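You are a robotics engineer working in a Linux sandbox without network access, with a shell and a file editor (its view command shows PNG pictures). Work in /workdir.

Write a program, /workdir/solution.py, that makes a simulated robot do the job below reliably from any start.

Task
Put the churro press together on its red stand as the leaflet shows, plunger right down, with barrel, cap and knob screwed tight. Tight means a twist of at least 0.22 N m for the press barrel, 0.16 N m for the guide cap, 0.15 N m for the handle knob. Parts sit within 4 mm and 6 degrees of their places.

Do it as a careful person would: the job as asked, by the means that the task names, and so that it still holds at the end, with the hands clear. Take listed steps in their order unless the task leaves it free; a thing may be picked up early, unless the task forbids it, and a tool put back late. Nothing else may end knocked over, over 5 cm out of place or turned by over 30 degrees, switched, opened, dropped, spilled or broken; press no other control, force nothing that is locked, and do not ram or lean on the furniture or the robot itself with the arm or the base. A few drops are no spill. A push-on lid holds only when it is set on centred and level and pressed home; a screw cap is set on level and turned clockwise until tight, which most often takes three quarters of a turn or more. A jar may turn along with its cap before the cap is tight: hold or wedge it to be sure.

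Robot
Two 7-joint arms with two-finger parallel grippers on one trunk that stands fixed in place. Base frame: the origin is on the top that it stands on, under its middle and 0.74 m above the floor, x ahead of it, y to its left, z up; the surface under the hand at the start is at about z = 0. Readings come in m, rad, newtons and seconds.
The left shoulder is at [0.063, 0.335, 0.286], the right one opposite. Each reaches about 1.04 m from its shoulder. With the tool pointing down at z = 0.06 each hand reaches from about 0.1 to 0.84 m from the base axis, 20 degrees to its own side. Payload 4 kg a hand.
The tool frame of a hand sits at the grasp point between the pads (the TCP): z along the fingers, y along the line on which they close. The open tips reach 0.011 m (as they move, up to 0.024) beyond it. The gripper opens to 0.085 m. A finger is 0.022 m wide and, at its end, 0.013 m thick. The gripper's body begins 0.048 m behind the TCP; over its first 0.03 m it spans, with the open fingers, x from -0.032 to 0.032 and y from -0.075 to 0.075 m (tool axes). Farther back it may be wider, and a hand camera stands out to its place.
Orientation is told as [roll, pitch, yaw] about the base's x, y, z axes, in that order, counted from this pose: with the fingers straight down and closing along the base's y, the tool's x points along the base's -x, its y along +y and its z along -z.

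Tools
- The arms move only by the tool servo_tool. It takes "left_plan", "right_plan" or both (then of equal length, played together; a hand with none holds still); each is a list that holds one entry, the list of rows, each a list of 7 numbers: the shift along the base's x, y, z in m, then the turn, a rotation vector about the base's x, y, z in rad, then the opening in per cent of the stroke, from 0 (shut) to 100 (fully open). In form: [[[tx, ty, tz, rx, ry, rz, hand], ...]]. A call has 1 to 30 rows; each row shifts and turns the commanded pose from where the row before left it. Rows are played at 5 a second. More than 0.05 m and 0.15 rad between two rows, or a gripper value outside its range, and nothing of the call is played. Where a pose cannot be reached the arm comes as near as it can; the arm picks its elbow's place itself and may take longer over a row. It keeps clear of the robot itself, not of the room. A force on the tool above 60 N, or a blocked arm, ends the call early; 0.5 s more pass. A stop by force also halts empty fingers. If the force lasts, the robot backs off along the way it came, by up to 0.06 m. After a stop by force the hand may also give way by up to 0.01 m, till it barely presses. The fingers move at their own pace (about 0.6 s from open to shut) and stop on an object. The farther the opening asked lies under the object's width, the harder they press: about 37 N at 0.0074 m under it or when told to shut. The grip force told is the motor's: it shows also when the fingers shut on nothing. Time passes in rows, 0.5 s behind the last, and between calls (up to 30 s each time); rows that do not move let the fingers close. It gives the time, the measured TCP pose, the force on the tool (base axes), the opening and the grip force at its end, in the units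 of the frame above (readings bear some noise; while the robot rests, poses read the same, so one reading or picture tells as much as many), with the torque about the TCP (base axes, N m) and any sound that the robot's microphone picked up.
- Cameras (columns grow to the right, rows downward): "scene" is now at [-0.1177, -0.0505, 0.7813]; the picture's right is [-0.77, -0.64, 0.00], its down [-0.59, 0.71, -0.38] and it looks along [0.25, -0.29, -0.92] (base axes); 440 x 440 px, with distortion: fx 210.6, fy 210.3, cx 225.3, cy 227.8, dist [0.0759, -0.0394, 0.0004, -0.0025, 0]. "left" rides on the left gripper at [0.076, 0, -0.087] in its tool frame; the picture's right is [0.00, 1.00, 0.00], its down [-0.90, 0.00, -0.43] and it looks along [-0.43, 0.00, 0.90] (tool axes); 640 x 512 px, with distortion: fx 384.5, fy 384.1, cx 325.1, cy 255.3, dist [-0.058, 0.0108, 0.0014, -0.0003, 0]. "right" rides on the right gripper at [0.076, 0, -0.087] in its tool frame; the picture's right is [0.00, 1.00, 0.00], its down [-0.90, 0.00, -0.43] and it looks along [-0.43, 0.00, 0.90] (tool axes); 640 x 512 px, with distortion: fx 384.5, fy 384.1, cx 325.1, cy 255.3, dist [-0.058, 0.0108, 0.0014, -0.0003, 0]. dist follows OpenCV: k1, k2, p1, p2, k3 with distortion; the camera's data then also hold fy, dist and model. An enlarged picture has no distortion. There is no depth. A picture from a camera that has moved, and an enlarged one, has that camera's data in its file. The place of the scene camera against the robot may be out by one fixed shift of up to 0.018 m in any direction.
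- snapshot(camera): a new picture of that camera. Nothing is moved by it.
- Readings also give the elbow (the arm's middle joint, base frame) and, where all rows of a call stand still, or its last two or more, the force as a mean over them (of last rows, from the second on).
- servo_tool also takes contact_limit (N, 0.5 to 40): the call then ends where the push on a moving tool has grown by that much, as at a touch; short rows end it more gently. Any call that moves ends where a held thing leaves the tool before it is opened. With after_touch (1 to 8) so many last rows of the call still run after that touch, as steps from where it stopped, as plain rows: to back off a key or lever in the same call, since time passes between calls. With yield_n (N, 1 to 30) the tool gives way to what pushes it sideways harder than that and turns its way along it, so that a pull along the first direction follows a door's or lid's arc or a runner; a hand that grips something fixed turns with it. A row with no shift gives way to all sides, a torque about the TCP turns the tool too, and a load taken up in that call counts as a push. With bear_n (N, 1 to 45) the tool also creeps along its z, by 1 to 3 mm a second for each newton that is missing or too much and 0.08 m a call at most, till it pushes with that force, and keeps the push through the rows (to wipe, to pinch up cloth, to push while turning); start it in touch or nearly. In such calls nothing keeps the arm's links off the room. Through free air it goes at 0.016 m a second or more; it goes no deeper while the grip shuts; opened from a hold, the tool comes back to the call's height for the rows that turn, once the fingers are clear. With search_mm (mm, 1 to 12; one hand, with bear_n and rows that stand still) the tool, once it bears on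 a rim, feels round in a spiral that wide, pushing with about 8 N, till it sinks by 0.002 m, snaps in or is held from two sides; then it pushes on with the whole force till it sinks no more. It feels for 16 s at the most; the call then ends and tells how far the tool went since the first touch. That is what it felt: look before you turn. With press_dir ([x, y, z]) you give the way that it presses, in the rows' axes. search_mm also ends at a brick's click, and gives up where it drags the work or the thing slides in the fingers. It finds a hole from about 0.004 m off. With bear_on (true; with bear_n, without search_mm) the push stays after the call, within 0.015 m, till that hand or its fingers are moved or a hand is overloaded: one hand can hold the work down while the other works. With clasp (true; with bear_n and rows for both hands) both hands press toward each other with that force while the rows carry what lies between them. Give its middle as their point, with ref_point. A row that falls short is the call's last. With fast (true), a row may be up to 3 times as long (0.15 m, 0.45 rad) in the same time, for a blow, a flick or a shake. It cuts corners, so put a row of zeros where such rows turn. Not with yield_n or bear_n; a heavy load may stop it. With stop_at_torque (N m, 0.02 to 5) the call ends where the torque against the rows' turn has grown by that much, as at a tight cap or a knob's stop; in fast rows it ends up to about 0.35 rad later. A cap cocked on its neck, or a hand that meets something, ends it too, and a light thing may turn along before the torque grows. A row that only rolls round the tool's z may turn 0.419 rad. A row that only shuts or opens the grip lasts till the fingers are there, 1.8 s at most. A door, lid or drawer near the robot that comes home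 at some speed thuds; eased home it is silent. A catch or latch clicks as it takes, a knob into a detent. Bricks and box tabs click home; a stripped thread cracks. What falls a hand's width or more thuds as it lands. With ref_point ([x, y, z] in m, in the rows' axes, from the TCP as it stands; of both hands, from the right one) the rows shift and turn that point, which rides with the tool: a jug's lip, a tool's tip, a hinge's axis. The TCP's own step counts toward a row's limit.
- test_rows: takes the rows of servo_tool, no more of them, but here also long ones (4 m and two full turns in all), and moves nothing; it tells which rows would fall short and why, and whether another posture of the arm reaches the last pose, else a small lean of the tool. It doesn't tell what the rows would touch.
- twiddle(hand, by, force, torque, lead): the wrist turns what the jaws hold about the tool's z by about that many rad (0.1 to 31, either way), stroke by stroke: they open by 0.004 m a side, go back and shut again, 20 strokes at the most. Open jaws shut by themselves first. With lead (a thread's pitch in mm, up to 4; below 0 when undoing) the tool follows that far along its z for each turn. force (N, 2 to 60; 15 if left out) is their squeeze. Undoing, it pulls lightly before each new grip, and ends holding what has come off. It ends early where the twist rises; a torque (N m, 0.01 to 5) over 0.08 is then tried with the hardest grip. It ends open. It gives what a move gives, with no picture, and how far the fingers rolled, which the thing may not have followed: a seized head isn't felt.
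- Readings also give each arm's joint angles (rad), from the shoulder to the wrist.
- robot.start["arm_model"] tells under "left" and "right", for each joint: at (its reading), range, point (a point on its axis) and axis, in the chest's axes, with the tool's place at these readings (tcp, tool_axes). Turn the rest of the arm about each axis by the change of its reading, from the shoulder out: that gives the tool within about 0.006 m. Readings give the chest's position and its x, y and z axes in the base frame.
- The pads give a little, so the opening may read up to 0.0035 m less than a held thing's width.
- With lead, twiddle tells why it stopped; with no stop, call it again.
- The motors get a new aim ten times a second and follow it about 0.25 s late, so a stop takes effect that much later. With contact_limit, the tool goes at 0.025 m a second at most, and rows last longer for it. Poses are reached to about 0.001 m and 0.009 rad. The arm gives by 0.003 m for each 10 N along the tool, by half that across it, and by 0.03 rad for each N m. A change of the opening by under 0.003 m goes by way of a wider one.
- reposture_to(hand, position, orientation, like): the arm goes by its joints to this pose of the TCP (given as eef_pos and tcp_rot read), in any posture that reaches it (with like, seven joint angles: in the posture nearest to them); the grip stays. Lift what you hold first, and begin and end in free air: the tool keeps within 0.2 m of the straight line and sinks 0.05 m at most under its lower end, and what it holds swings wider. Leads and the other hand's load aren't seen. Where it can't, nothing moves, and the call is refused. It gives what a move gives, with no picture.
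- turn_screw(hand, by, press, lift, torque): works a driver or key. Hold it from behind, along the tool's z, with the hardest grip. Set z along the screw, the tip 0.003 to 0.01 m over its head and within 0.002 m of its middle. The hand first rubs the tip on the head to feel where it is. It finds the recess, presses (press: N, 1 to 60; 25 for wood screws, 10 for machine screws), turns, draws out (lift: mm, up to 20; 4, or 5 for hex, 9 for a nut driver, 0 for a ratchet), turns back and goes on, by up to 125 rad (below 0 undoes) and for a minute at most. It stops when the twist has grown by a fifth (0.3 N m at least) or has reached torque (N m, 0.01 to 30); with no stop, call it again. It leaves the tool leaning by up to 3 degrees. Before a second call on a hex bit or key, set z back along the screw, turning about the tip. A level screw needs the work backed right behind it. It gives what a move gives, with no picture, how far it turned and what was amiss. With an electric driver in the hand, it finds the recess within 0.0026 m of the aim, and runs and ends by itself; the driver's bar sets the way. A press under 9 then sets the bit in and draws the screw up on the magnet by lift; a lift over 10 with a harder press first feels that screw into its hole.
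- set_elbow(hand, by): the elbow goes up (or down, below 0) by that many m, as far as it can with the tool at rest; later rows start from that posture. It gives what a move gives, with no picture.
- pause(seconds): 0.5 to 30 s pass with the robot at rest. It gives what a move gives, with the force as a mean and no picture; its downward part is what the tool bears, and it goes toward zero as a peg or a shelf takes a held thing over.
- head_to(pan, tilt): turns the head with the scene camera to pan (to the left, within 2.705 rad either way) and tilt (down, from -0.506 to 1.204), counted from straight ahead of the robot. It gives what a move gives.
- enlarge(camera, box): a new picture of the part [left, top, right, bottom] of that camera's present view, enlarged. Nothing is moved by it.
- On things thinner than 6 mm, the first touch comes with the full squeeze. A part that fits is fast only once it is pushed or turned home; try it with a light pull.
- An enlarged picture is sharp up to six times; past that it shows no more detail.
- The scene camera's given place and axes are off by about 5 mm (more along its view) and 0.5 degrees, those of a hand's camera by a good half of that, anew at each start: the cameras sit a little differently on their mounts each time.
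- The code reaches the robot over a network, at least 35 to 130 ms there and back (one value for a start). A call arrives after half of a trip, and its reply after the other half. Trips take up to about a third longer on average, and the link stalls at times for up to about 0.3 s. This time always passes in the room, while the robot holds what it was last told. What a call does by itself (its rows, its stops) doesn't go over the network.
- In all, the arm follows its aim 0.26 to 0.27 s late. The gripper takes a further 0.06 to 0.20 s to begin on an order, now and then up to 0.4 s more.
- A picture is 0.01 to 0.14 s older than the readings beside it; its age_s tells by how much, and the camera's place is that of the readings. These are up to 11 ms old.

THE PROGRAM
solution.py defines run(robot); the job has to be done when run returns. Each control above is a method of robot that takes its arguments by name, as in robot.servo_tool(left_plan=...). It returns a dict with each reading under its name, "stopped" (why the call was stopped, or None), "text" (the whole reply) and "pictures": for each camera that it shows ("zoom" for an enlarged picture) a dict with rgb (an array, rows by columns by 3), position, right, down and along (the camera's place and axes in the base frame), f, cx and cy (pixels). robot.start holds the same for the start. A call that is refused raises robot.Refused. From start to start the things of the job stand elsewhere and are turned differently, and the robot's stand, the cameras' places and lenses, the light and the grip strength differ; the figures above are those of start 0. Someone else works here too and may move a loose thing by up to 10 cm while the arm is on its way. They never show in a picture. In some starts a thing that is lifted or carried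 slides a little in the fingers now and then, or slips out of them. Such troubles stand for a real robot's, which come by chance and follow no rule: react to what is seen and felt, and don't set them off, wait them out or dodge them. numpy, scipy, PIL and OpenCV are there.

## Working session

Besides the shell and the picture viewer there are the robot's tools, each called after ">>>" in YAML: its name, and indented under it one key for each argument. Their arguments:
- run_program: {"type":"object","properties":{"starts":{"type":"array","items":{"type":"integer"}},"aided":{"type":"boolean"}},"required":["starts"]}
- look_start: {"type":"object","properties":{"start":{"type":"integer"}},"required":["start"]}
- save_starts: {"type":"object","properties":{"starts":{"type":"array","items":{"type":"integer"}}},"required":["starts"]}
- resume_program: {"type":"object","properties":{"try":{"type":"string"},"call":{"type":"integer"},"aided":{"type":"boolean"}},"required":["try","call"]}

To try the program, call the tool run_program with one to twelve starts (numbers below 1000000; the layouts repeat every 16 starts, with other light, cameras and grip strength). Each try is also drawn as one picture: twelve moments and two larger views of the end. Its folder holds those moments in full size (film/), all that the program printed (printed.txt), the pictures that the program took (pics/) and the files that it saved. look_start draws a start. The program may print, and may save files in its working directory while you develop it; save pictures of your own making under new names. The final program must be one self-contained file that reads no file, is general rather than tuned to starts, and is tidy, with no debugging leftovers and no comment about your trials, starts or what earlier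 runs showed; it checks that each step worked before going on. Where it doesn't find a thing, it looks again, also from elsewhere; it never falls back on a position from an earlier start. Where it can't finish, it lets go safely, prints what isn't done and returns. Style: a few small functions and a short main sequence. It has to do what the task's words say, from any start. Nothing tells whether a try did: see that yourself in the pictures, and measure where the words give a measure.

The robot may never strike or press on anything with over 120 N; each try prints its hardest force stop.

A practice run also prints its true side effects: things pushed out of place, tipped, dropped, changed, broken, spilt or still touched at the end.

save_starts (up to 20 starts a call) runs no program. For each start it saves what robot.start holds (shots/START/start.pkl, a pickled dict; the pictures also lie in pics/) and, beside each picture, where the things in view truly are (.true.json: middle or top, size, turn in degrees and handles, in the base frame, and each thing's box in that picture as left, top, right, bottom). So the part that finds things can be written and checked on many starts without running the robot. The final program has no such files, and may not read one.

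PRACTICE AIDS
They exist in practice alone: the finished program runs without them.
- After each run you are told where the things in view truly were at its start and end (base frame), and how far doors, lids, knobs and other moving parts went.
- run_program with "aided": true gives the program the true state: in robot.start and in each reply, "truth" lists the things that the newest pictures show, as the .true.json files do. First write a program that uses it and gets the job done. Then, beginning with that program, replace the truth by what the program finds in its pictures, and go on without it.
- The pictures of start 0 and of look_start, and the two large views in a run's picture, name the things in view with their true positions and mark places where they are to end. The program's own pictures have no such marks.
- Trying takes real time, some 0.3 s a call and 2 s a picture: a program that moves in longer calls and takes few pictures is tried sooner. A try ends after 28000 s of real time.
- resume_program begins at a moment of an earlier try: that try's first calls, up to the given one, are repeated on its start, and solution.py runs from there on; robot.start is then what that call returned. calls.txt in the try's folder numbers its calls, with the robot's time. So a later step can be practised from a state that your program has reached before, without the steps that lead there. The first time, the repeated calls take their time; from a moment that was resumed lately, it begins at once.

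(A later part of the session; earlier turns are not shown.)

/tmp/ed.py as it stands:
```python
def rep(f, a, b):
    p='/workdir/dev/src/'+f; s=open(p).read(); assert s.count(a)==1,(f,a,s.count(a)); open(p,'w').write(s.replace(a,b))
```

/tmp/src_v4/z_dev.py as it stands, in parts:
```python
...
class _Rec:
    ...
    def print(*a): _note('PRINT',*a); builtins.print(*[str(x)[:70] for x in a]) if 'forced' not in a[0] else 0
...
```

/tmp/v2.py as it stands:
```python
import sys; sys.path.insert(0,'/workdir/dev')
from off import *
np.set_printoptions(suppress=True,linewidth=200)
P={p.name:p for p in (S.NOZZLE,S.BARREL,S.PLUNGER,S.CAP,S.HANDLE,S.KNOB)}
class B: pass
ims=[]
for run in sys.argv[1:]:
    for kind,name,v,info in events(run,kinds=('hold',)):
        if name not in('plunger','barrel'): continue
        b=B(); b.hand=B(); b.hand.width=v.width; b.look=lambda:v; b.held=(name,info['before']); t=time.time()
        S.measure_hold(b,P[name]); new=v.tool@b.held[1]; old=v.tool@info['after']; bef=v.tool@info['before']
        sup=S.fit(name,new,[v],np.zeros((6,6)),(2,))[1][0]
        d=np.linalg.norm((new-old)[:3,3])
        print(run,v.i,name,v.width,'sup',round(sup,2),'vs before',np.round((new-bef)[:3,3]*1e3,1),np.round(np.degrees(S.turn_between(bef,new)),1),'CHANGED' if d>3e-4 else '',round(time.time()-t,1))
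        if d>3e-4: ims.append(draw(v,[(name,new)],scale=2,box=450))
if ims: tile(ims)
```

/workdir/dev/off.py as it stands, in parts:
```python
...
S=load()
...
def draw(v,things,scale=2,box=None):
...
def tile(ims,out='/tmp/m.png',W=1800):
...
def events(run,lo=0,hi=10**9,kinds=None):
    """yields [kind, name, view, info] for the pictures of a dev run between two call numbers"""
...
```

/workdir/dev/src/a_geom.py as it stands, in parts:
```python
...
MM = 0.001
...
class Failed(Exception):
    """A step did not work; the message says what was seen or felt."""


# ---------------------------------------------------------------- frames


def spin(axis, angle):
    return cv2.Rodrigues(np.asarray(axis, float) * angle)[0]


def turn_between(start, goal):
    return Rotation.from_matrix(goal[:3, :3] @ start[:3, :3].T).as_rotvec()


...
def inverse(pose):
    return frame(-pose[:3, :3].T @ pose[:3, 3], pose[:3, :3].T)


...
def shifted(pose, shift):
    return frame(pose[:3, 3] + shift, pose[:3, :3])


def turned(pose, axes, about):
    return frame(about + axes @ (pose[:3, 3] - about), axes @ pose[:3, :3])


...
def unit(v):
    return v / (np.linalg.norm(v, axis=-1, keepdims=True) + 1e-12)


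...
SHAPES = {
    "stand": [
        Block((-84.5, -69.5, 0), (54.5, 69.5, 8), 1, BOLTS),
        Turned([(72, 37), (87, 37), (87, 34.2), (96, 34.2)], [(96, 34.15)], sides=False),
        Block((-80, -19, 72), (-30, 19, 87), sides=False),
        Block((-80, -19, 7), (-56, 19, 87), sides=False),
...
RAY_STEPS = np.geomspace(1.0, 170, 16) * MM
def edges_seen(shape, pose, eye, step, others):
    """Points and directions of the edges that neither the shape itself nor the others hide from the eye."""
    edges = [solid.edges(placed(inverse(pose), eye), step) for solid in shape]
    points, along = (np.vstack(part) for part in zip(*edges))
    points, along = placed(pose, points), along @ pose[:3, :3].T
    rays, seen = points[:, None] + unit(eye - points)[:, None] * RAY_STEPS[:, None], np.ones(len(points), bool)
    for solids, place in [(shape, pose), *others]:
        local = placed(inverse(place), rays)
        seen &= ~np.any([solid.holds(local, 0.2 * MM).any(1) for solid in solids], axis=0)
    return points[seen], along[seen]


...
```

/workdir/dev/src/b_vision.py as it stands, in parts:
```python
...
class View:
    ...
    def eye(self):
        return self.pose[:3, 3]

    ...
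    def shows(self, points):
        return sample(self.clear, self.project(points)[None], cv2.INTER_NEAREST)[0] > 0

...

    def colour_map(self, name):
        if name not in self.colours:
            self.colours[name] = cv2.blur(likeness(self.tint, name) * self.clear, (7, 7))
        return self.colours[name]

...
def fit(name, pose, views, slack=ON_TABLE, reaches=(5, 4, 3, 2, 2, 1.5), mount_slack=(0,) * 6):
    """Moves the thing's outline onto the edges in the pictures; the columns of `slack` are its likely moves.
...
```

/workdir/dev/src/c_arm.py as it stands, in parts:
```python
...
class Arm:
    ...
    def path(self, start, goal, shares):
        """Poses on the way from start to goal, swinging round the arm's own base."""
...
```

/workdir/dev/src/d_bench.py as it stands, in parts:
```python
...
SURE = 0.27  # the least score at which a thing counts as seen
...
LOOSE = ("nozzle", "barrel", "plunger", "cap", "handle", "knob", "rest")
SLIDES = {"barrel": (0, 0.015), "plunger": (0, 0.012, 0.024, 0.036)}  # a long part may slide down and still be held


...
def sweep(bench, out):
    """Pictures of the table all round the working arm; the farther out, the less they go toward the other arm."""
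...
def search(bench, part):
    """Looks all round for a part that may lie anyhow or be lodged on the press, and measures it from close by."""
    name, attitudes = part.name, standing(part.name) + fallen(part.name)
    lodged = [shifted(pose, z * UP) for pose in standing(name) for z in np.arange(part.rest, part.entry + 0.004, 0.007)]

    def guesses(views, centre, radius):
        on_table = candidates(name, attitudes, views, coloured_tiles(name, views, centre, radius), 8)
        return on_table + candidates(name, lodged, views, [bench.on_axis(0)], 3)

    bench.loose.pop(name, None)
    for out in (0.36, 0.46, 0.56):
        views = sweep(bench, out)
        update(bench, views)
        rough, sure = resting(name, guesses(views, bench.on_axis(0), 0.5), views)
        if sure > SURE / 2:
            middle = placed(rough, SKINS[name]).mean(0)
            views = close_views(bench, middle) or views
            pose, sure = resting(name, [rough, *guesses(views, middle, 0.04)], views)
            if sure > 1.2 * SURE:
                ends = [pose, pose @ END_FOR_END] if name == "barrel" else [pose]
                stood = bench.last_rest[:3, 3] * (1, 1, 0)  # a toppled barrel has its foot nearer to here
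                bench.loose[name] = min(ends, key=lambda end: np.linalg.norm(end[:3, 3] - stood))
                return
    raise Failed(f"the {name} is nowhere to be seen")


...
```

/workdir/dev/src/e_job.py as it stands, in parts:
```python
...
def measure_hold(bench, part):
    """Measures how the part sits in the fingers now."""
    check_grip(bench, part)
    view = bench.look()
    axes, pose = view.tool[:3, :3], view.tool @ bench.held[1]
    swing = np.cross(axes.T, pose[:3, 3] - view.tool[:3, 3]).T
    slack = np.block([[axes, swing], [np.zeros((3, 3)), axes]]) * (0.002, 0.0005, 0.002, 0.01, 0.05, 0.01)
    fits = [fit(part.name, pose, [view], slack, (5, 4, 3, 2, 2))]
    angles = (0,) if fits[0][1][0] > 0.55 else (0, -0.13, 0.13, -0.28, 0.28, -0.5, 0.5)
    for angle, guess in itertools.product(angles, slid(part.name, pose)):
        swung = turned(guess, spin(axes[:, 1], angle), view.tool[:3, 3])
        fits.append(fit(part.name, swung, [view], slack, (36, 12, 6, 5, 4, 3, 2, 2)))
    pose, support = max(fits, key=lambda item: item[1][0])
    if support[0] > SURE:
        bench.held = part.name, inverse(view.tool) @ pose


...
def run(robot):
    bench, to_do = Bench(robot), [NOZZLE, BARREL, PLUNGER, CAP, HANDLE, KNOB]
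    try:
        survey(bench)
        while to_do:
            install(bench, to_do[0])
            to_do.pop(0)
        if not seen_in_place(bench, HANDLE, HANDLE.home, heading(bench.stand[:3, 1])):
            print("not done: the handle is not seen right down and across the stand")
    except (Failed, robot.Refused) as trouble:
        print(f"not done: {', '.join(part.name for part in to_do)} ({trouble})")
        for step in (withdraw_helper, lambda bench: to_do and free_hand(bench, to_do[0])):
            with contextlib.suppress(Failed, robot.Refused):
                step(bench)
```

View /tmp/m.png

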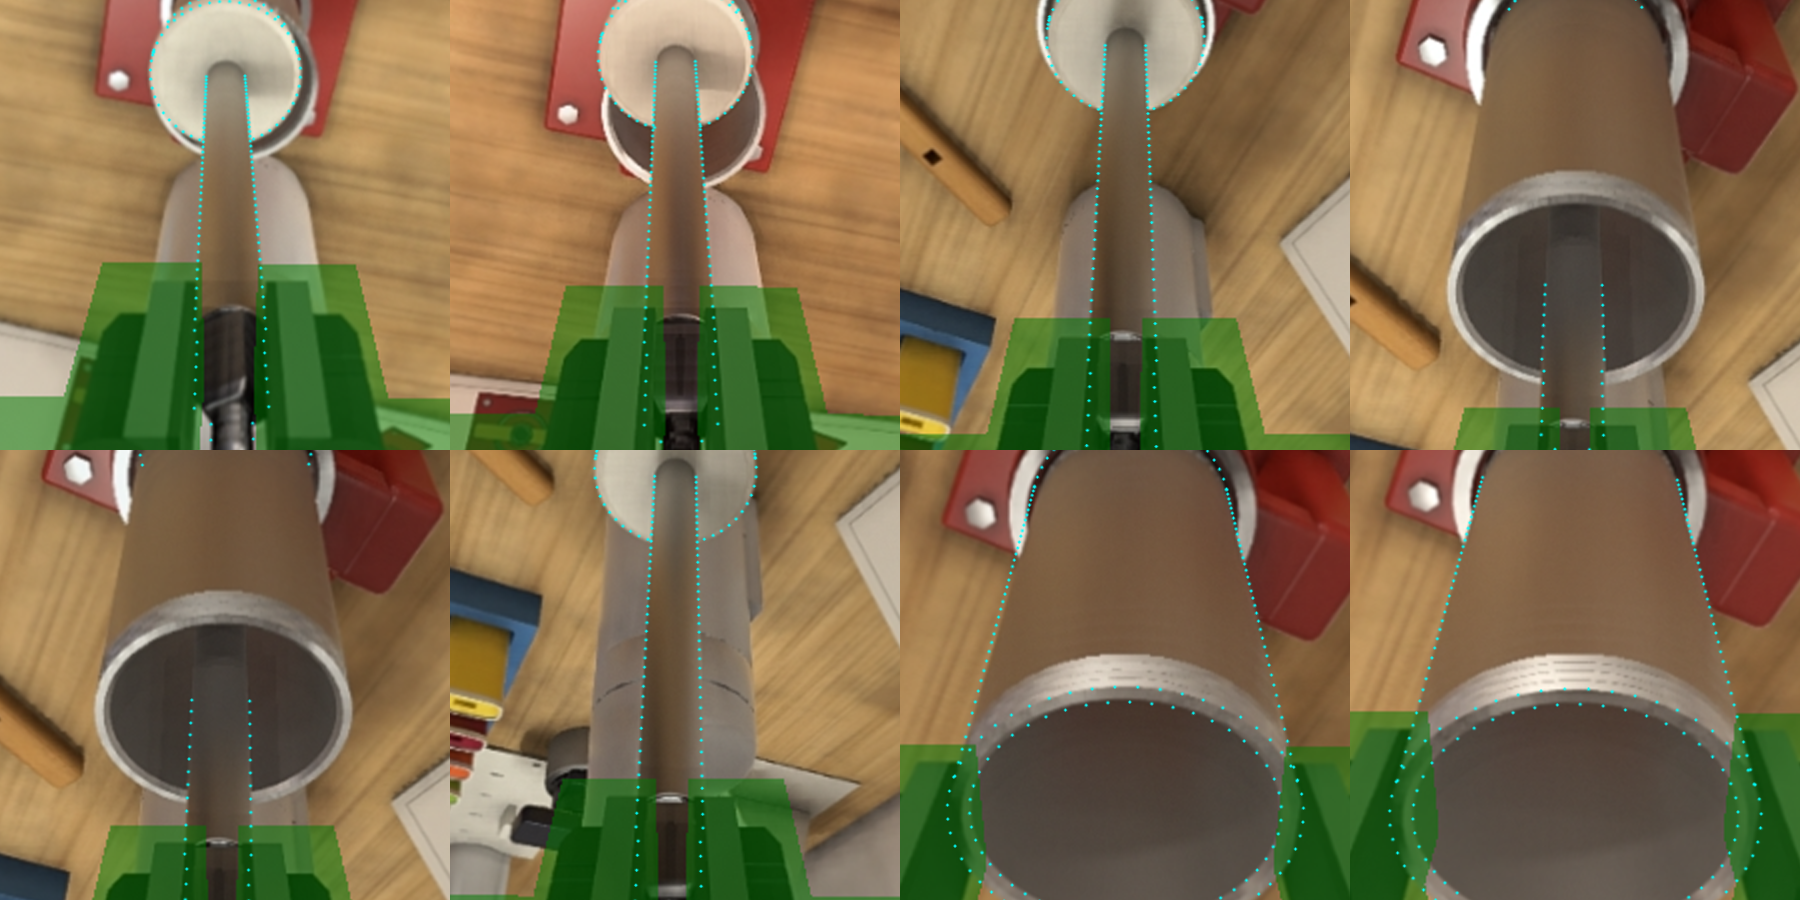

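```bash
cd /workdir; cat > /tmp/edit.py <<'EOF'
from ed import rep
rep('d_bench.py','''SLIDES = {"barrel": (0, 0.015), "plunger": (0, 0.012, 0.024, 0.036)}  # a long part may slide down and still be held
''','''SLIDES = {"barrel": (0, 0.008, 0.016, 0.024), "plunger": (0, 0.012, 0.024, 0.036)}  # how far down, and still held
''')
rep('a_geom.py','''    """A step did not work; the message says what was seen or felt."""
''','''    """A step did not work; the message says what was seen or felt."""


class Lost(Exception):
    """A part is nowhere to be seen, so the job cannot go on."""
''')
rep('d_bench.py','''    for out in (0.36, 0.46, 0.56):
        views = sweep(bench, out)
        update''','''    for out in (0.36, 0.46, 0.56, 0.31, 0.41, 0.51):
        views = sweep(bench, out)
        update''')
rep('d_bench.py','''    raise Failed(f"the {name} is nowhere to be seen")''','''    raise Lost(f"the {name} is nowhere to be seen")''')
rep('e_job.py','''    except (Failed, robot.Refused) as trouble:
        print(f"not done''','''    except (Failed, Lost, robot.Refused) as trouble:
        print(f"not done''')
EOF
cd /tmp && python3 edit.py && cd /workdir && dev/build.sh; export OMP_NUM_THREADS=1; ulimit -v 3000000; timeout 550 python3 /tmp/v2.py 026_start133 | grep barrel
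cat > /tmp/v3.py <<'EOF'
import sys; sys.path.insert(0,'/workdir/dev')
from off import *
np.set_printoptions(suppress=True,linewidth=200)
ims=[]
for kind,name,v,info in events('026_start133',80,110,kinds=('hold',)):
    pose=v.tool@info['before']; axes=v.tool[:3,:3]
    swing = np.cross(axes.T, pose[:3, 3] - v.tool[:3, 3]).T
    slack = np.block([[axes, swing], [np.zeros((3, 3)), axes]]) * (0.002, 0.0005, 0.002, 0.01, 0.05, 0.01)
    for s in np.arange(0,0.03,0.004):
        out=[]
        for re in ((36, 12, 6, 5, 4, 3, 2, 2),(12, 6, 5, 4, 3, 2, 2),(5,4,3,2,2)):
            p,sup=S.fit(name,S.shifted(pose,-s*S.UP),[v],slack,re); out+=[np.round((p-pose)[:3,3]*1e3,1),sup.round(2)]
        print(v.i,round(s,3),*out)
    ims.append(draw(v,[(name,S.shifted(pose,-0.018*S.UP*(v.i>90)))],scale=2,box=600))
tile(ims)
EOF
timeout 200 python3 /tmp/v3.py
```

```text
1541 /workdir/solution.py
026_start133 85 barrel 0.0536 sup 0.53 vs before [ 0.9  0.2 -0. ] [ 0.1  0.  -0. ]  3.4
026_start133 93 barrel 0.0529 sup 0.59 vs before [  1.2  -3.7 -24.6] [-0.8 -0.4  0. ] CHANGED 3.7
026_start133 104 barrel 0.0529 sup 0.61 vs before [  0.3   1.8 -15.4] [ 0.7 -0.2  0. ] CHANGED 3.8
85 0.0 [ 0.9  0.2 -0. ] [0.53] [ 0.9  0.2 -0. ] [0.53] [ 0.9  0.2 -0. ] [0.53]
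85 0.004 [1.  0.5 0.1] [0.49] [ 1.1  0.9 -3.2] [0.42] [ 1.1  1.1 -3.1] [0.44]
85 0.008 [1.  0.6 0.4] [0.47] [ 1.2  1.2 -2.9] [0.44] [ 1.   0.3 -8.1] [0.31]
85 0.012 [ 1.8  2.3 -5.8] [0.34] [ 1.5  2.  -5.8] [0.35] [  0.9   0.4 -11.5] [0.25]
85 0.016 [ 1.8  2.3 -6. ] [0.34] [ 2.   2.9 -8.4] [0.27] [  1.    0.7 -15.9] [0.22]
85 0.02 [ 2.1  3.1 -8.6] [0.27] [  1.    0.8 -18.4] [0.22] [  0.9   0.5 -20.4] [0.21]
85 0.024 [ 2.5  3.6 -9.8] [0.25] [  0.9   0.6 -21.1] [0.21] [  0.9   0.4 -24.3] [0.2]
85 0.028 [  1.1   0.9 -20.2] [0.22] [  0.9   0.6 -27.4] [0.2] [  0.9   0.6 -28.5] [0.2]
93 0.0 [ 1.2 -3.8 -1.6] [0.31] [ 1.2 -3.7  1.4] [0.3] [ 1.2 -3.6  1.5] [0.3]
93 0.004 [ 2.  -5.6 -9.6] [0.31] [ 1.2 -3.8 -3. ] [0.29] [ 1.1 -3.6 -2.3] [0.29]
93 0.008 [  4.2 -10.9 -22.2] [0.35] [  1.7  -5.2 -10.8] [0.32] [ 1.1 -3.7 -6.7] [0.29]
93 0.012 [  1.7  -6.3 -25. ] [0.46] [  1.4  -4.3 -13.8] [0.35] [  1.1  -3.6 -10.4] [0.29]
93 0.016 [  2.7  -5.7 -24. ] [0.48] [  1.2  -3.8 -15.7] [0.36] [  1.3  -4.  -14.8] [0.35]
93 0.02 [  1.2  -3.9 -24.6] [0.6] [  1.2  -3.9 -24.6] [0.59] [  0.9  -3.2 -18.1] [0.36]
93 0.024 [  1.2  -3.7 -24.6] [0.59] [  1.2  -3.7 -24.6] [0.59] [  1.3  -4.2 -22.8] [0.44]
93 0.028 [  1.1  -3.6 -24.6] [0.59] [  1.1  -3.6 -24.6] [0.59] [  1.3  -4.2 -25.7] [0.48]
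104 0.0 [  1.5  -9.3 -14.2] [0.37] [ 0.5  0.6 -2.8] [0.33] [ 0.5 -0.2 -0.7] [0.3]
104 0.004 [  0.6  -0.7 -15.6] [0.47] [ 0.4  1.1 -4.1] [0.34] [ 0.3  1.1 -4.7] [0.33]
104 0.008 [  1.   -1.1 -18.5] [0.44] [  0.4   1.4 -12.1] [0.42] [ 0.5 -0.  -9.1] [0.31]
104 0.012 [  0.4  -0.5 -14.8] [0.5] [  0.4  -0.4 -14.8] [0.5] [  0.4   1.2 -12.3] [0.41]
104 0.016 [  0.3   1.8 -15.4] [0.61] [  0.3   1.8 -15.4] [0.61] [  0.4  -0.4 -15. ] [0.49]
104 0.02 [  0.3   1.8 -15.4] [0.61] [  0.3   1.8 -15.4] [0.61] [  0.1   2.2 -19.7] [0.41]
104 0.024 [  0.3   1.8 -15.4] [0.61] [  0.2   1.9 -22.7] [0.41] [  0.3   0.9 -24.2] [0.33]
104 0.028 [  0.2   1.8 -15.4] [0.61] [  0.2   1.9 -26.9] [0.34] [  0.3   0.9 -28.2] [0.3]
```

View /tmp/m.png

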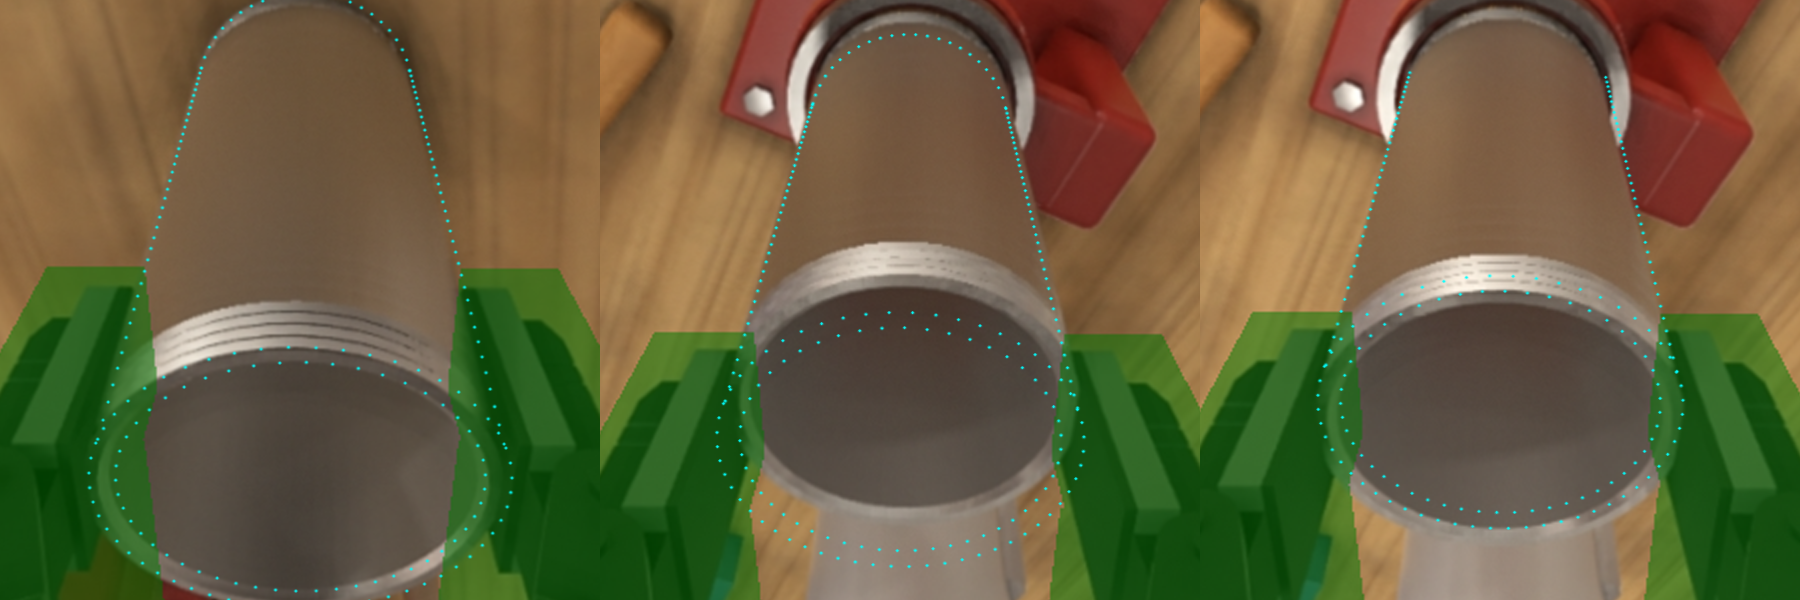

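```bash
cd /workdir; cat > /tmp/edit.py <<'EOF'
from ed import rep
rep('d_bench.py','''SLIDES = {"barrel": (0, 0.008, 0.016, 0.024), "plunger": (0, 0.012, 0.024, 0.036)}  # how far down, and still held
''','''SLIDES = dict.fromkeys(("barrel", "plunger"), np.arange(0, 0.033, 0.008))  # long parts may slide and still be held
''')
EOF
cd /tmp && python3 edit.py && cd /workdir; cat > /tmp/v4.py <<'EOF'
import sys; sys.path.insert(0,'/workdir/dev')
from off import *
from collections import defaultdict
np.set_printoptions(suppress=True,linewidth=200)
P={p.name:p for p in (S.NOZZLE,S.BARREL,S.PLUNGER,S.CAP,S.HANDLE,S.KNOB)}
class B: pass
rng=np.random.default_rng(1); res=defaultdict(list); t0=time.time()
if sys.argv[1]=='1':
    for n in ('nozzle','cap','handle','knob'): S.SLIDES[n]=(0,0.008)
for run in sys.argv[2:]:
    for kind,name,v,info in events(run,kinds=('hold',)):
        if v.tool[2,3]<P[name].entry+P[name].grip+0.02 or name in('barrel','plunger') and sys.argv[1]=='1': continue
        true=v.tool@info['after']
        if S.fit(name,true,[v],np.zeros((6,6)),(2,))[1][0]<0.4: print(run,v.i,name,'low support'); continue
        for slide in ((0.005,0.010) if name not in('barrel','plunger') else (rng.uniform(0.005,0.034),)):
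            guess=S.turned(S.shifted(true,slide*S.UP),S.spin(v.tool[:3,1],rng.normal(0,0.07)),v.tool[:3,3])
            b=B(); b.hand=B(); b.hand.width=v.width; b.look=lambda:v; b.held=(name,S.inverse(v.tool)@guess)
            S.measure_hold(b,P[name]); new=v.tool@b.held[1]
            res[name].append(f'{slide*1e3:.0f}:{np.linalg.norm((new-true)[:3,3])*1e3:.1f}')
for k in res: print(k,*res[k])
EOF
export OMP_NUM_THREADS=1; ulimit -v 3000000; R="026_start124 026_start125 026_start127 026_start130 026_start131 026_start132 026_start134 026_start135"; (timeout 550 python3 /tmp/v4.py 0 $R > /tmp/o0) & (timeout 550 python3 /tmp/v4.py 1 $R > /tmp/o1); wait; cat /tmp/o0; echo; cat /tmp/o1
```

```text
nozzle 5:0.1 10:0.1 5:0.0 10:0.1 5:0.7 10:0.1 5:0.2 10:0.1 5:0.3 10:0.1 5:0.1 10:0.2 5:0.9 10:0.2 5:0.4 10:0.1
barrel 9:60.5 14:60.5 21:0.0 7:0.0 28:3.1 26:60.0 6:0.1 10:0.0
plunger 14:1.3 9:0.4 10:1.6 30:0.1 28:0.2 13:1.4 32:0.1 14:1.2
cap 5:0.0 10:0.1 5:0.1 10:0.1 5:0.0 10:0.1 5:0.1 10:0.2 5:0.1 10:0.0 5:0.0 10:0.0 5:0.0 10:0.1 5:0.1 10:0.1
handle 5:0.0 10:0.0 5:0.1 10:0.1 5:0.1 10:0.1 5:0.1 10:0.2 5:0.7 10:0.2 5:0.4 10:0.3 5:0.2 10:1.1 5:0.0 10:0.1
knob 5:0.1 10:0.3 5:0.2 10:0.2 5:0.1 10:0.3 5:0.1 10:0.3 5:0.0 10:0.2 5:0.3 10:0.3 5:0.2 10:0.3 5:0.1 10:0.2

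nozzle 5:0.1 10:0.1 5:0.1 10:0.2 5:0.0 10:0.0 5:0.6 10:0.0 5:0.1 10:0.1 5:0.1 10:0.1 5:0.1 10:0.1 5:0.1 10:0.1
cap 5:0.0 10:0.0 5:0.0 10:0.0 5:0.0 10:0.0 5:0.1 10:0.0 5:0.1 10:0.3 5:0.0 10:0.0 5:0.0 10:0.1 5:0.0 10:0.0
handle 5:0.3 10:0.0 5:0.1 10:0.1 5:0.1 10:0.0 5:0.1 10:0.0 5:0.3 10:0.4 5:0.1 10:0.1 5:0.2 10:0.2 5:0.0 10:0.0
knob 5:0.2 10:0.3 5:0.2 10:0.1 5:0.4 10:0.2 5:0.1 10:0.3 5:0.1 10:0.0 5:0.2 10:0.3 5:0.1 10:0.1 5:0.1 10:0.2
```

```bash
cd /workdir; cat > /tmp/v5.py <<'EOF'
import sys; sys.path.insert(0,'/workdir/dev')
from off import *
np.set_printoptions(suppress=True,linewidth=200)
class B: pass
ims=[]
for run in sys.argv[1:]:
    for kind,name,v,info in events(run,60,160,kinds=('hold',)):
        if name!='barrel' or v.tool[2,3]<0.2: continue
        true=v.tool@info['after']; axes=v.tool[:3,:3]
        swing = np.cross(axes.T, true[:3, 3] - v.tool[:3, 3]).T
        slack = np.block([[axes, swing], [np.zeros((3, 3)), axes]]) * (0.002, 0.0005, 0.002, 0.01, 0.05, 0.01)
        out=[]
        for s in np.arange(-0.016,0.04,0.008):
            for a in (0, -0.13, 0.13, -0.28, 0.28, -0.5, 0.5):
                p,sup=S.fit(name,S.turned(S.shifted(true,-s*S.UP),S.spin(axes[:,1],a),v.tool[:3,3]),[v],slack,(36, 12, 6, 5, 4, 3, 2, 2)); out.append((sup[0],s,a,p))
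        out.sort(key=lambda x:-x[0]); print(run,v.i,'true sup',S.fit(name,true,[v],slack,(2,2))[1].round(2))
        bad=[o for o in out if np.linalg.norm((o[3]-true)[:3,3])>0.004][:2]
        for sup,s,a,p in bad: print('   ',round(sup,2),round(s,3),a,np.round((p-true)[:3,3]*1e3,1),np.round(np.degrees(S.turn_between(true,p)),1))
        ims.append(cv2.resize(draw(v,[(name,bad[0][3])],scale=2),None,fx=0.45,fy=0.45,interpolation=cv2.INTER_AREA))
tile(ims)
EOF
export OMP_NUM_THREADS=1; ulimit -v 3000000; timeout 500 python3 /tmp/v5.py 026_start124 026_start125 026_start132
```

```text
026_start124 151 true sup [0.56]
    0.51 0.016 -0.5 [-28.7  65.5  -0.8] [29.  13.2  0.8]
    0.51 0.024 -0.5 [-29.8  65.4  -1.7] [28.8 13.4  0.4]
026_start125 89 true sup [0.55]
    0.38 0.0 -0.13 [-0.5  1.4  4.3] [4.6 2.3 0.1]
    0.36 0.016 0 [ -0.1   0.2 -11.7] [ 0.2  0.2 -0. ]
026_start132 85 true sup [0.54]
    0.36 0.0 -0.13 [-0.7  1.6  5. ] [4.9 2.3 0.1]
    0.35 -0.016 -0.13 [-0.3  0.8  7.4] [3.3 1.6 0. ]
```

View /tmp/m.png

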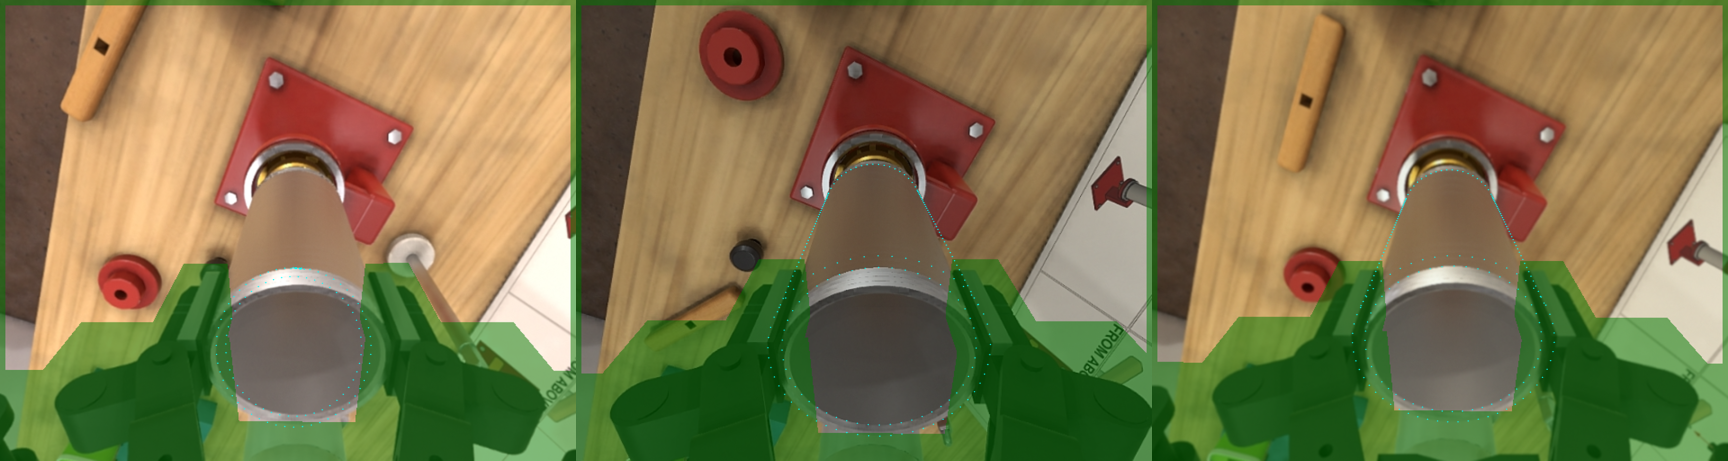

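```bash
cd /workdir; cat > /tmp/edit.py <<'EOF'
from ed import rep
rep('e_job.py','''    pose, support = max(fits, key=lambda item: item[1][0])
    if support[0] > SURE:
        bench.held = part.name, inverse(view.tool) @ pose
''','''    found, support = max(fits, key=lambda item: item[1][0] - 0.3 * np.linalg.norm(turn_between(pose, item[0])))
    if support[0] > SURE:
        bench.held = part.name, inverse(view.tool) @ found
''')
EOF
cd /tmp && python3 edit.py && cd /workdir; sed -i 's/for slide in ((0.005,0.010) if name not in(.barrel.,.plunger.) else (rng.uniform(0.005,0.034),)):/for slide in ((0.004,0.008) if name not in("barrel","plunger") else (0,rng.uniform(0.005,0.034),rng.uniform(0.005,0.034))):/; s/rng.normal(0,0.07)/rng.normal(0,0.12)/' /tmp/v4.py; export OMP_NUM_THREADS=1; ulimit -v 3000000; (timeout 550 python3 /tmp/v4.py 0 026_start124 026_start125 026_start127 026_start130 > /tmp/o0) & (timeout 550 python3 /tmp/v4.py 0  026_start131 026_start132 026_start134 026_start135 > /tmp/o1); wait; cat /tmp/o0; echo; cat /tmp/o1
```

```text
nozzle 4:0.1 8:0.1 4:0.2 8:0.1 4:0.5 8:1.1 4:0.1 8:0.1
barrel 0:2.9 9:1.7 33:2.4 0:0.1 27:0.1 13:61.6 0:0.4 7:0.1 24:0.0 0:0.4 30:0.5 30:0.1
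plunger 0:0.4 17:0.4 21:0.6 0:0.5 26:0.7 21:1.0 0:1.1 29:0.9 20:0.4 0:1.7 24:0.4 26:0.7
cap 4:0.0 8:0.1 4:0.0 8:0.1 4:0.1 8:0.1 4:0.0 8:0.1
handle 4:0.0 8:0.0 4:0.1 8:0.1 4:0.1 8:0.0 4:0.1 8:0.7
knob 4:0.2 8:0.2 4:0.1 8:0.2 4:0.1 8:0.2 4:0.1 8:0.2

nozzle 4:0.2 8:0.1 4:0.1 8:0.1 4:0.8 8:0.6 4:0.0 8:0.1
barrel 0:0.5 9:4.6 33:3.1 0:0.2 27:0.1 13:60.8 0:0.3 7:0.0 24:0.0 0:0.2 30:0.0 30:0.0
plunger 0:0.3 17:0.7 21:1.2 0:0.2 26:0.7 21:1.1 0:0.9 29:0.1 20:2.0 0:0.2 24:0.2 26:0.9
cap 4:0.1 8:0.1 4:0.0 8:0.0 4:0.0 8:0.1 4:0.0 8:0.1
handle 4:0.0 8:0.3 4:0.2 8:0.0 4:0.1 8:0.6 4:0.0 8:0.0
knob 4:0.1 8:0.1 4:0.3 8:0.5 4:0.1 8:0.3 4:0.0 8:0.2
```

```bash
cd /workdir; cat > /tmp/edit.py <<'EOF'
from ed import rep
rep('e_job.py','''    found, support = max(fits, key=lambda item: item[1][0] - 0.3 * np.linalg.norm(turn_between(pose, item[0])))
    if support[0] > SURE:
        bench.held = part.name, inverse(view.tool) @ found
''','''    pose, support = max(fits, key=lambda item: item[1][0] * np.sqrt(view.edge_length(part.name, item[0])))
    if support[0] > SURE:
        bench.held = part.name, inverse(view.tool) @ pose
''')
rep('b_vision.py','''    def colour_map(self''','''    def edge_length(self, name, pose):
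        """How much of the thing's outline is in sight."""
        points = edges_seen(SHAPES[name], pose, self.eye, 2 * MM, self.fixed)[0]
        return 2 * MM * self.shows(points).sum() if len(points) else 0.0

    def colour_map(self''')
EOF
cd /tmp && python3 edit.py && cd /workdir; sed -i 's/default_rng(1)/default_rng(1+("026_start131" in sys.argv))/' /tmp/v4.py; export OMP_NUM_THREADS=1; ulimit -v 3000000; (timeout 550 python3 /tmp/v4.py 0 026_start124 026_start125 026_start127 026_start130 026_start128 > /tmp/o0) & (timeout 550 python3 /tmp/v4.py 0  026_start131 026_start132 026_start134 026_start135 026_start126 > /tmp/o1); wait; cat /tmp/o0; echo; cat /tmp/o1
```

```text
nozzle 4:0.1 8:0.1 4:0.2 8:0.1 4:0.5 8:1.1 4:0.1 8:0.1 4:0.9 8:0.1
barrel 0:2.9 9:4.3 33:60.9 0:0.1 27:0.1 13:60.0 0:85.8 7:0.1 24:0.0 0:0.4 30:0.5 30:0.1 0:0.4 6:0.2 25:0.2
plunger 0:1.4 17:0.4 21:0.6 0:0.5 26:0.7 21:0.1 0:1.1 29:0.9 20:0.7 0:1.7 24:1.3 26:1.0 0:22.5 24:19.1 12:22.3 0:0.1 7:1.1 29:0.9
cap 4:0.0 8:0.1 4:0.0 8:0.1 4:0.1 8:0.1 4:0.0 8:0.1 4:0.1 8:0.1
handle 4:0.0 8:0.0 4:0.1 8:0.1 4:0.1 8:0.0 4:0.1 8:0.1 4:0.7 8:0.1
knob 4:0.2 8:0.3 4:0.1 8:0.2 4:0.1 8:0.2 4:0.1 8:0.2 4:0.1 8:0.1

nozzle 4:0.1 8:0.1 4:0.1 8:1.2 4:0.1 8:0.1 4:0.0 8:0.1 4:0.0 8:0.0
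barrel 0:2.1 29:3.5 8:0.0 0:71.8 15:58.9 20:0.1 0:0.0 30:0.0 18:0.0 0:0.4 22:0.4 27:0.4 0:0.3 23:0.1 20:0.1
plunger 0:0.5 7:0.3 13:1.0 0:0.5 32:0.8 19:0.9 0:0.8 19:1.6 25:0.5 0:1.7 10:0.8 23:0.3 0:25.1 21:18.3 6:23.8 0:1.9 5:1.0 14:2.0
cap 4:0.1 8:0.1 4:0.0 8:0.0 4:0.1 8:0.1 4:0.0 8:0.1 4:0.0 8:0.1
handle 4:0.3 8:0.3 4:0.2 8:0.4 4:0.1 8:0.2 4:0.0 8:0.3 4:0.9 8:0.8
knob 4:0.0 8:0.1 4:0.4 8:0.3 4:0.1 8:0.3 4:0.0 8:0.1 4:0.1 8:0.2
```

```bash
cd /workdir; cat > /tmp/v5.py <<'EOF'
import sys; sys.path.insert(0,'/workdir/dev')
from off import *
np.set_printoptions(suppress=True,linewidth=200)
class B: pass
ims=[]
for run in sys.argv[1:]:
    for kind,name,v,info in events(run,60,160,kinds=('hold',)):
        if name!='barrel' or v.tool[2,3]<0.2: continue
        true=v.tool@info['after']; axes=v.tool[:3,:3]
        swing = np.cross(axes.T, true[:3, 3] - v.tool[:3, 3]).T
        slack = np.block([[axes, swing], [np.zeros((3, 3)), axes]]) * (0.002, 0.0005, 0.002, 0.01, 0.05, 0.01)
        out=[]
        for s in np.arange(-0.016,0.04,0.008):
            for a in (0, -0.13, 0.13, -0.28, 0.28, -0.4,0.4,-0.5, 0.5,-0.62,0.62,-0.75,0.75):
                p,sup=S.fit(name,S.turned(S.shifted(true,-s*S.UP),S.spin(axes[:,1],a),v.tool[:3,3]),[v],slack,(36, 12, 6, 5, 4, 3, 2, 2)); out.append((sup[0],s,a,p,v.edge_length(name,p)))
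        out.sort(key=lambda x:-x[0]*np.sqrt(x[4])); print(run,v.i,'true sup',S.fit(name,true,[v],slack,(2,2))[1].round(2),v.edge_length(name,true))
        bad=[o for o in out if np.linalg.norm((o[3]-true)[:3,3])>0.004][:3]
        for sup,s,a,p,l in bad: print('   ',round(sup,2),l,round(s,3),a,np.round((p-true)[:3,3]*1e3,1),np.round(np.degrees(S.turn_between(true,p)),1))
        ims.append(draw(v,[(name,bad[0][3])],scale=2,box=600))
tile(ims)
EOF
export OMP_NUM_THREADS=1; ulimit -v 3000000; timeout 500 python3 /tmp/v5.py 026_start124 026_start125 026_start127
```

```text
026_start124 151 true sup [0.56] 0.378
    0.63 0.326 0.0 -0.62 [-22.5  51.7  23.5] [29.  12.8  0.1]
    0.51 0.47000000000000003 0.024 -0.5 [-29.8  65.4  -1.7] [28.8 13.4  0.4]
    0.51 0.456 0.016 -0.5 [-28.7  65.5  -0.8] [29.  13.2  0.8]
026_start125 89 true sup [0.55] 0.378
    0.56 0.318 -0.008 -0.62 [-21.7  48.2  28.8] [28.8 13.2  0.1]
    0.54 0.214 0.024 -0.62 [-28.8  64.    2.7] [29.2 13.3  0. ]
    0.36 0.452 0.016 0 [ -0.1   0.2 -11.7] [ 0.2  0.2 -0. ]
026_start127 87 true sup [0.62] 0.402
    0.65 0.33 0.0 -0.75 [-74.2 -14.4  35.6] [-8.1 41.9 -0.3]
    0.4 0.424 0.016 0 [-1.9 -0.6 -5.6] [-0.5  1.5 -0. ]
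    0.34 0.468 0.024 0.13 [  1.8   0.3 -12.7] [ 0.5 -2.6  0. ]
```

View /tmp/m.png

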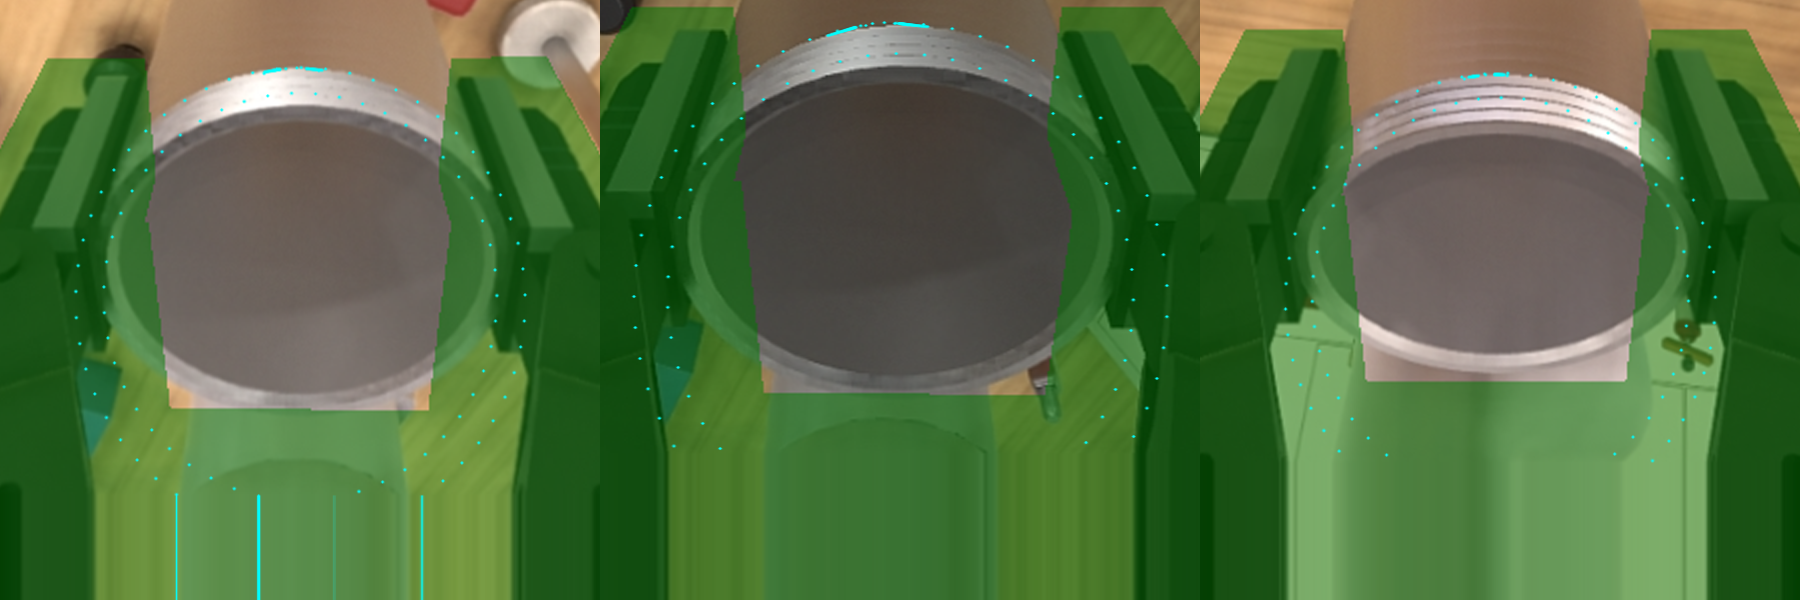

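```bash
cd /workdir; cat > /tmp/edit.py <<'EOF'
from ed import rep
rep('e_job.py','''    pose, support = max(fits, key=lambda item: item[1][0] * np.sqrt(view.edge_length(part.name, item[0])))
    if support[0] > SURE:
        bench.held = part.name, inverse(view.tool) @ pose
''','''    found, support = max(fits, key=lambda item: item[1][0] - 0.2 * np.linalg.norm(turn_between(pose, item[0])))
    if support[0] > SURE:
        bench.held = part.name, inverse(view.tool) @ found
''')
rep('b_vision.py','''    def edge_length(self, name, pose):
        """How much of the thing's outline is in sight."""
        points = edges_seen(SHAPES[name], pose, self.eye, 2 * MM, self.fixed)[0]
        return 2 * MM * self.shows(points).sum() if len(points) else 0.0

''','')
rep('a_geom.py','''    """Points and directions of the edges that neither the shape itself nor the others hide from the eye."""''',
'''    """Points and directions of the edges that are not seen end-on, nor hidden by the shape itself or the others."""''')
rep('a_geom.py','''    rays, seen = points[:, None] + unit(eye - points)[:, None] * RAY_STEPS[:, None], np.ones(len(points), bool)
''','''    sights = unit(eye - points)
    rays, seen = points[:, None] + sights[:, None] * RAY_STEPS[:, None], np.abs((sights * along).sum(1)) < 0.99
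''')
EOF
cd /tmp && python3 edit.py && cd /workdir; export OMP_NUM_THREADS=1; ulimit -v 3000000; (timeout 550 python3 /tmp/v4.py 0 026_start124 026_start125 026_start127 026_start130 026_start128 > /tmp/o0) & (timeout 550 python3 /tmp/v4.py 0  026_start131 026_start132 026_start134 026_start135 026_start126 > /tmp/o1); wait; cat /tmp/o0; echo; cat /tmp/o1; ls /tmp/*.py dev/*.py
```

```text
nozzle 4:0.1 8:0.1 4:0.2 8:0.1 4:0.5 8:1.1 4:0.1 8:0.1 4:0.9 8:0.1
barrel 0:2.9 9:1.7 33:2.4 0:0.1 27:0.1 13:1.5 0:0.4 7:0.1 24:0.0 0:0.4 30:0.5 30:0.1 0:0.4 6:0.2 25:0.2
plunger 0:0.4 17:0.4 21:0.6 0:0.5 26:0.7 21:1.0 0:1.1 29:0.9 20:0.4 0:1.7 24:0.4 26:0.7 0:20.8 24:19.1 12:22.3 0:0.1 7:1.1 29:0.9
cap 4:0.0 8:0.1 4:0.0 8:0.1 4:0.1 8:0.1 4:0.0 8:0.1 4:0.1 8:0.1
handle 4:0.0 8:0.0 4:0.1 8:0.1 4:0.1 8:0.0 4:0.1 8:0.7 4:0.1 8:0.1
knob 4:0.2 8:0.2 4:0.1 8:0.2 4:0.1 8:0.2 4:0.1 8:0.2 4:0.1 8:0.1

nozzle 4:0.1 8:0.1 4:0.1 8:1.2 4:0.1 8:0.1 4:0.0 8:0.1 4:0.0 8:0.0
barrel 0:3.0 29:5.0 8:0.0 0:3.3 15:5.4 20:0.1 0:0.0 30:0.0 18:0.0 0:0.4 22:0.4 27:0.4 0:0.3 23:0.1 20:0.1
plunger 0:0.5 7:0.3 13:1.0 0:0.5 32:0.8 19:0.9 0:0.8 19:1.6 25:0.5 0:1.7 10:0.8 23:0.6 0:25.1 21:18.3 6:23.8 0:1.4 5:1.0 14:2.0
cap 4:0.1 8:0.1 4:0.0 8:0.0 4:0.1 8:0.1 4:0.0 8:0.1 4:0.0 8:0.1
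handle 4:0.3 8:0.3 4:0.2 8:0.4 4:0.1 8:0.2 4:0.0 8:0.3 4:0.9 8:0.8
knob 4:0.0 8:0.1 4:0.4 8:0.3 4:0.1 8:0.3 4:0.0 8:0.1 4:0.1 8:0.2
/tmp/b1.py
/tmp/b2.py
/tmp/body.py
/tmp/cal.py
/tmp/dims.py
/tmp/ed.py
/tmp/edit.py
/tmp/g.py
/tmp/lay.py
/tmp/mont.py
/tmp/mv.py
/tmp/sl.py
/tmp/sl2.py
/tmp/sw.py
/tmp/t1.py
/tmp/t10.py
/tmp/t11.py
/tmp/t12.py
/tmp/t13.py
/tmp/t14.py
/tmp/t2.py
/tmp/t20.py
/tmp/t21.py
/tmp/t22.py
/tmp/t23.py
/tmp/t24.py
/tmp/t3.py
/tmp/t4.py
/tmp/t5.py
/tmp/t6.py
/tmp/t7.py
/tmp/t8.py
/tmp/t9.py
/tmp/v1.py
/tmp/v2.py
/tmp/v3.py
/tmp/v4.py
/tmp/v5.py
dev/kin.py
dev/lib0.py
dev/mc.py
dev/mcmove.py
dev/meas.py
dev/mont.py
dev/off.py
dev/plan16.py
```

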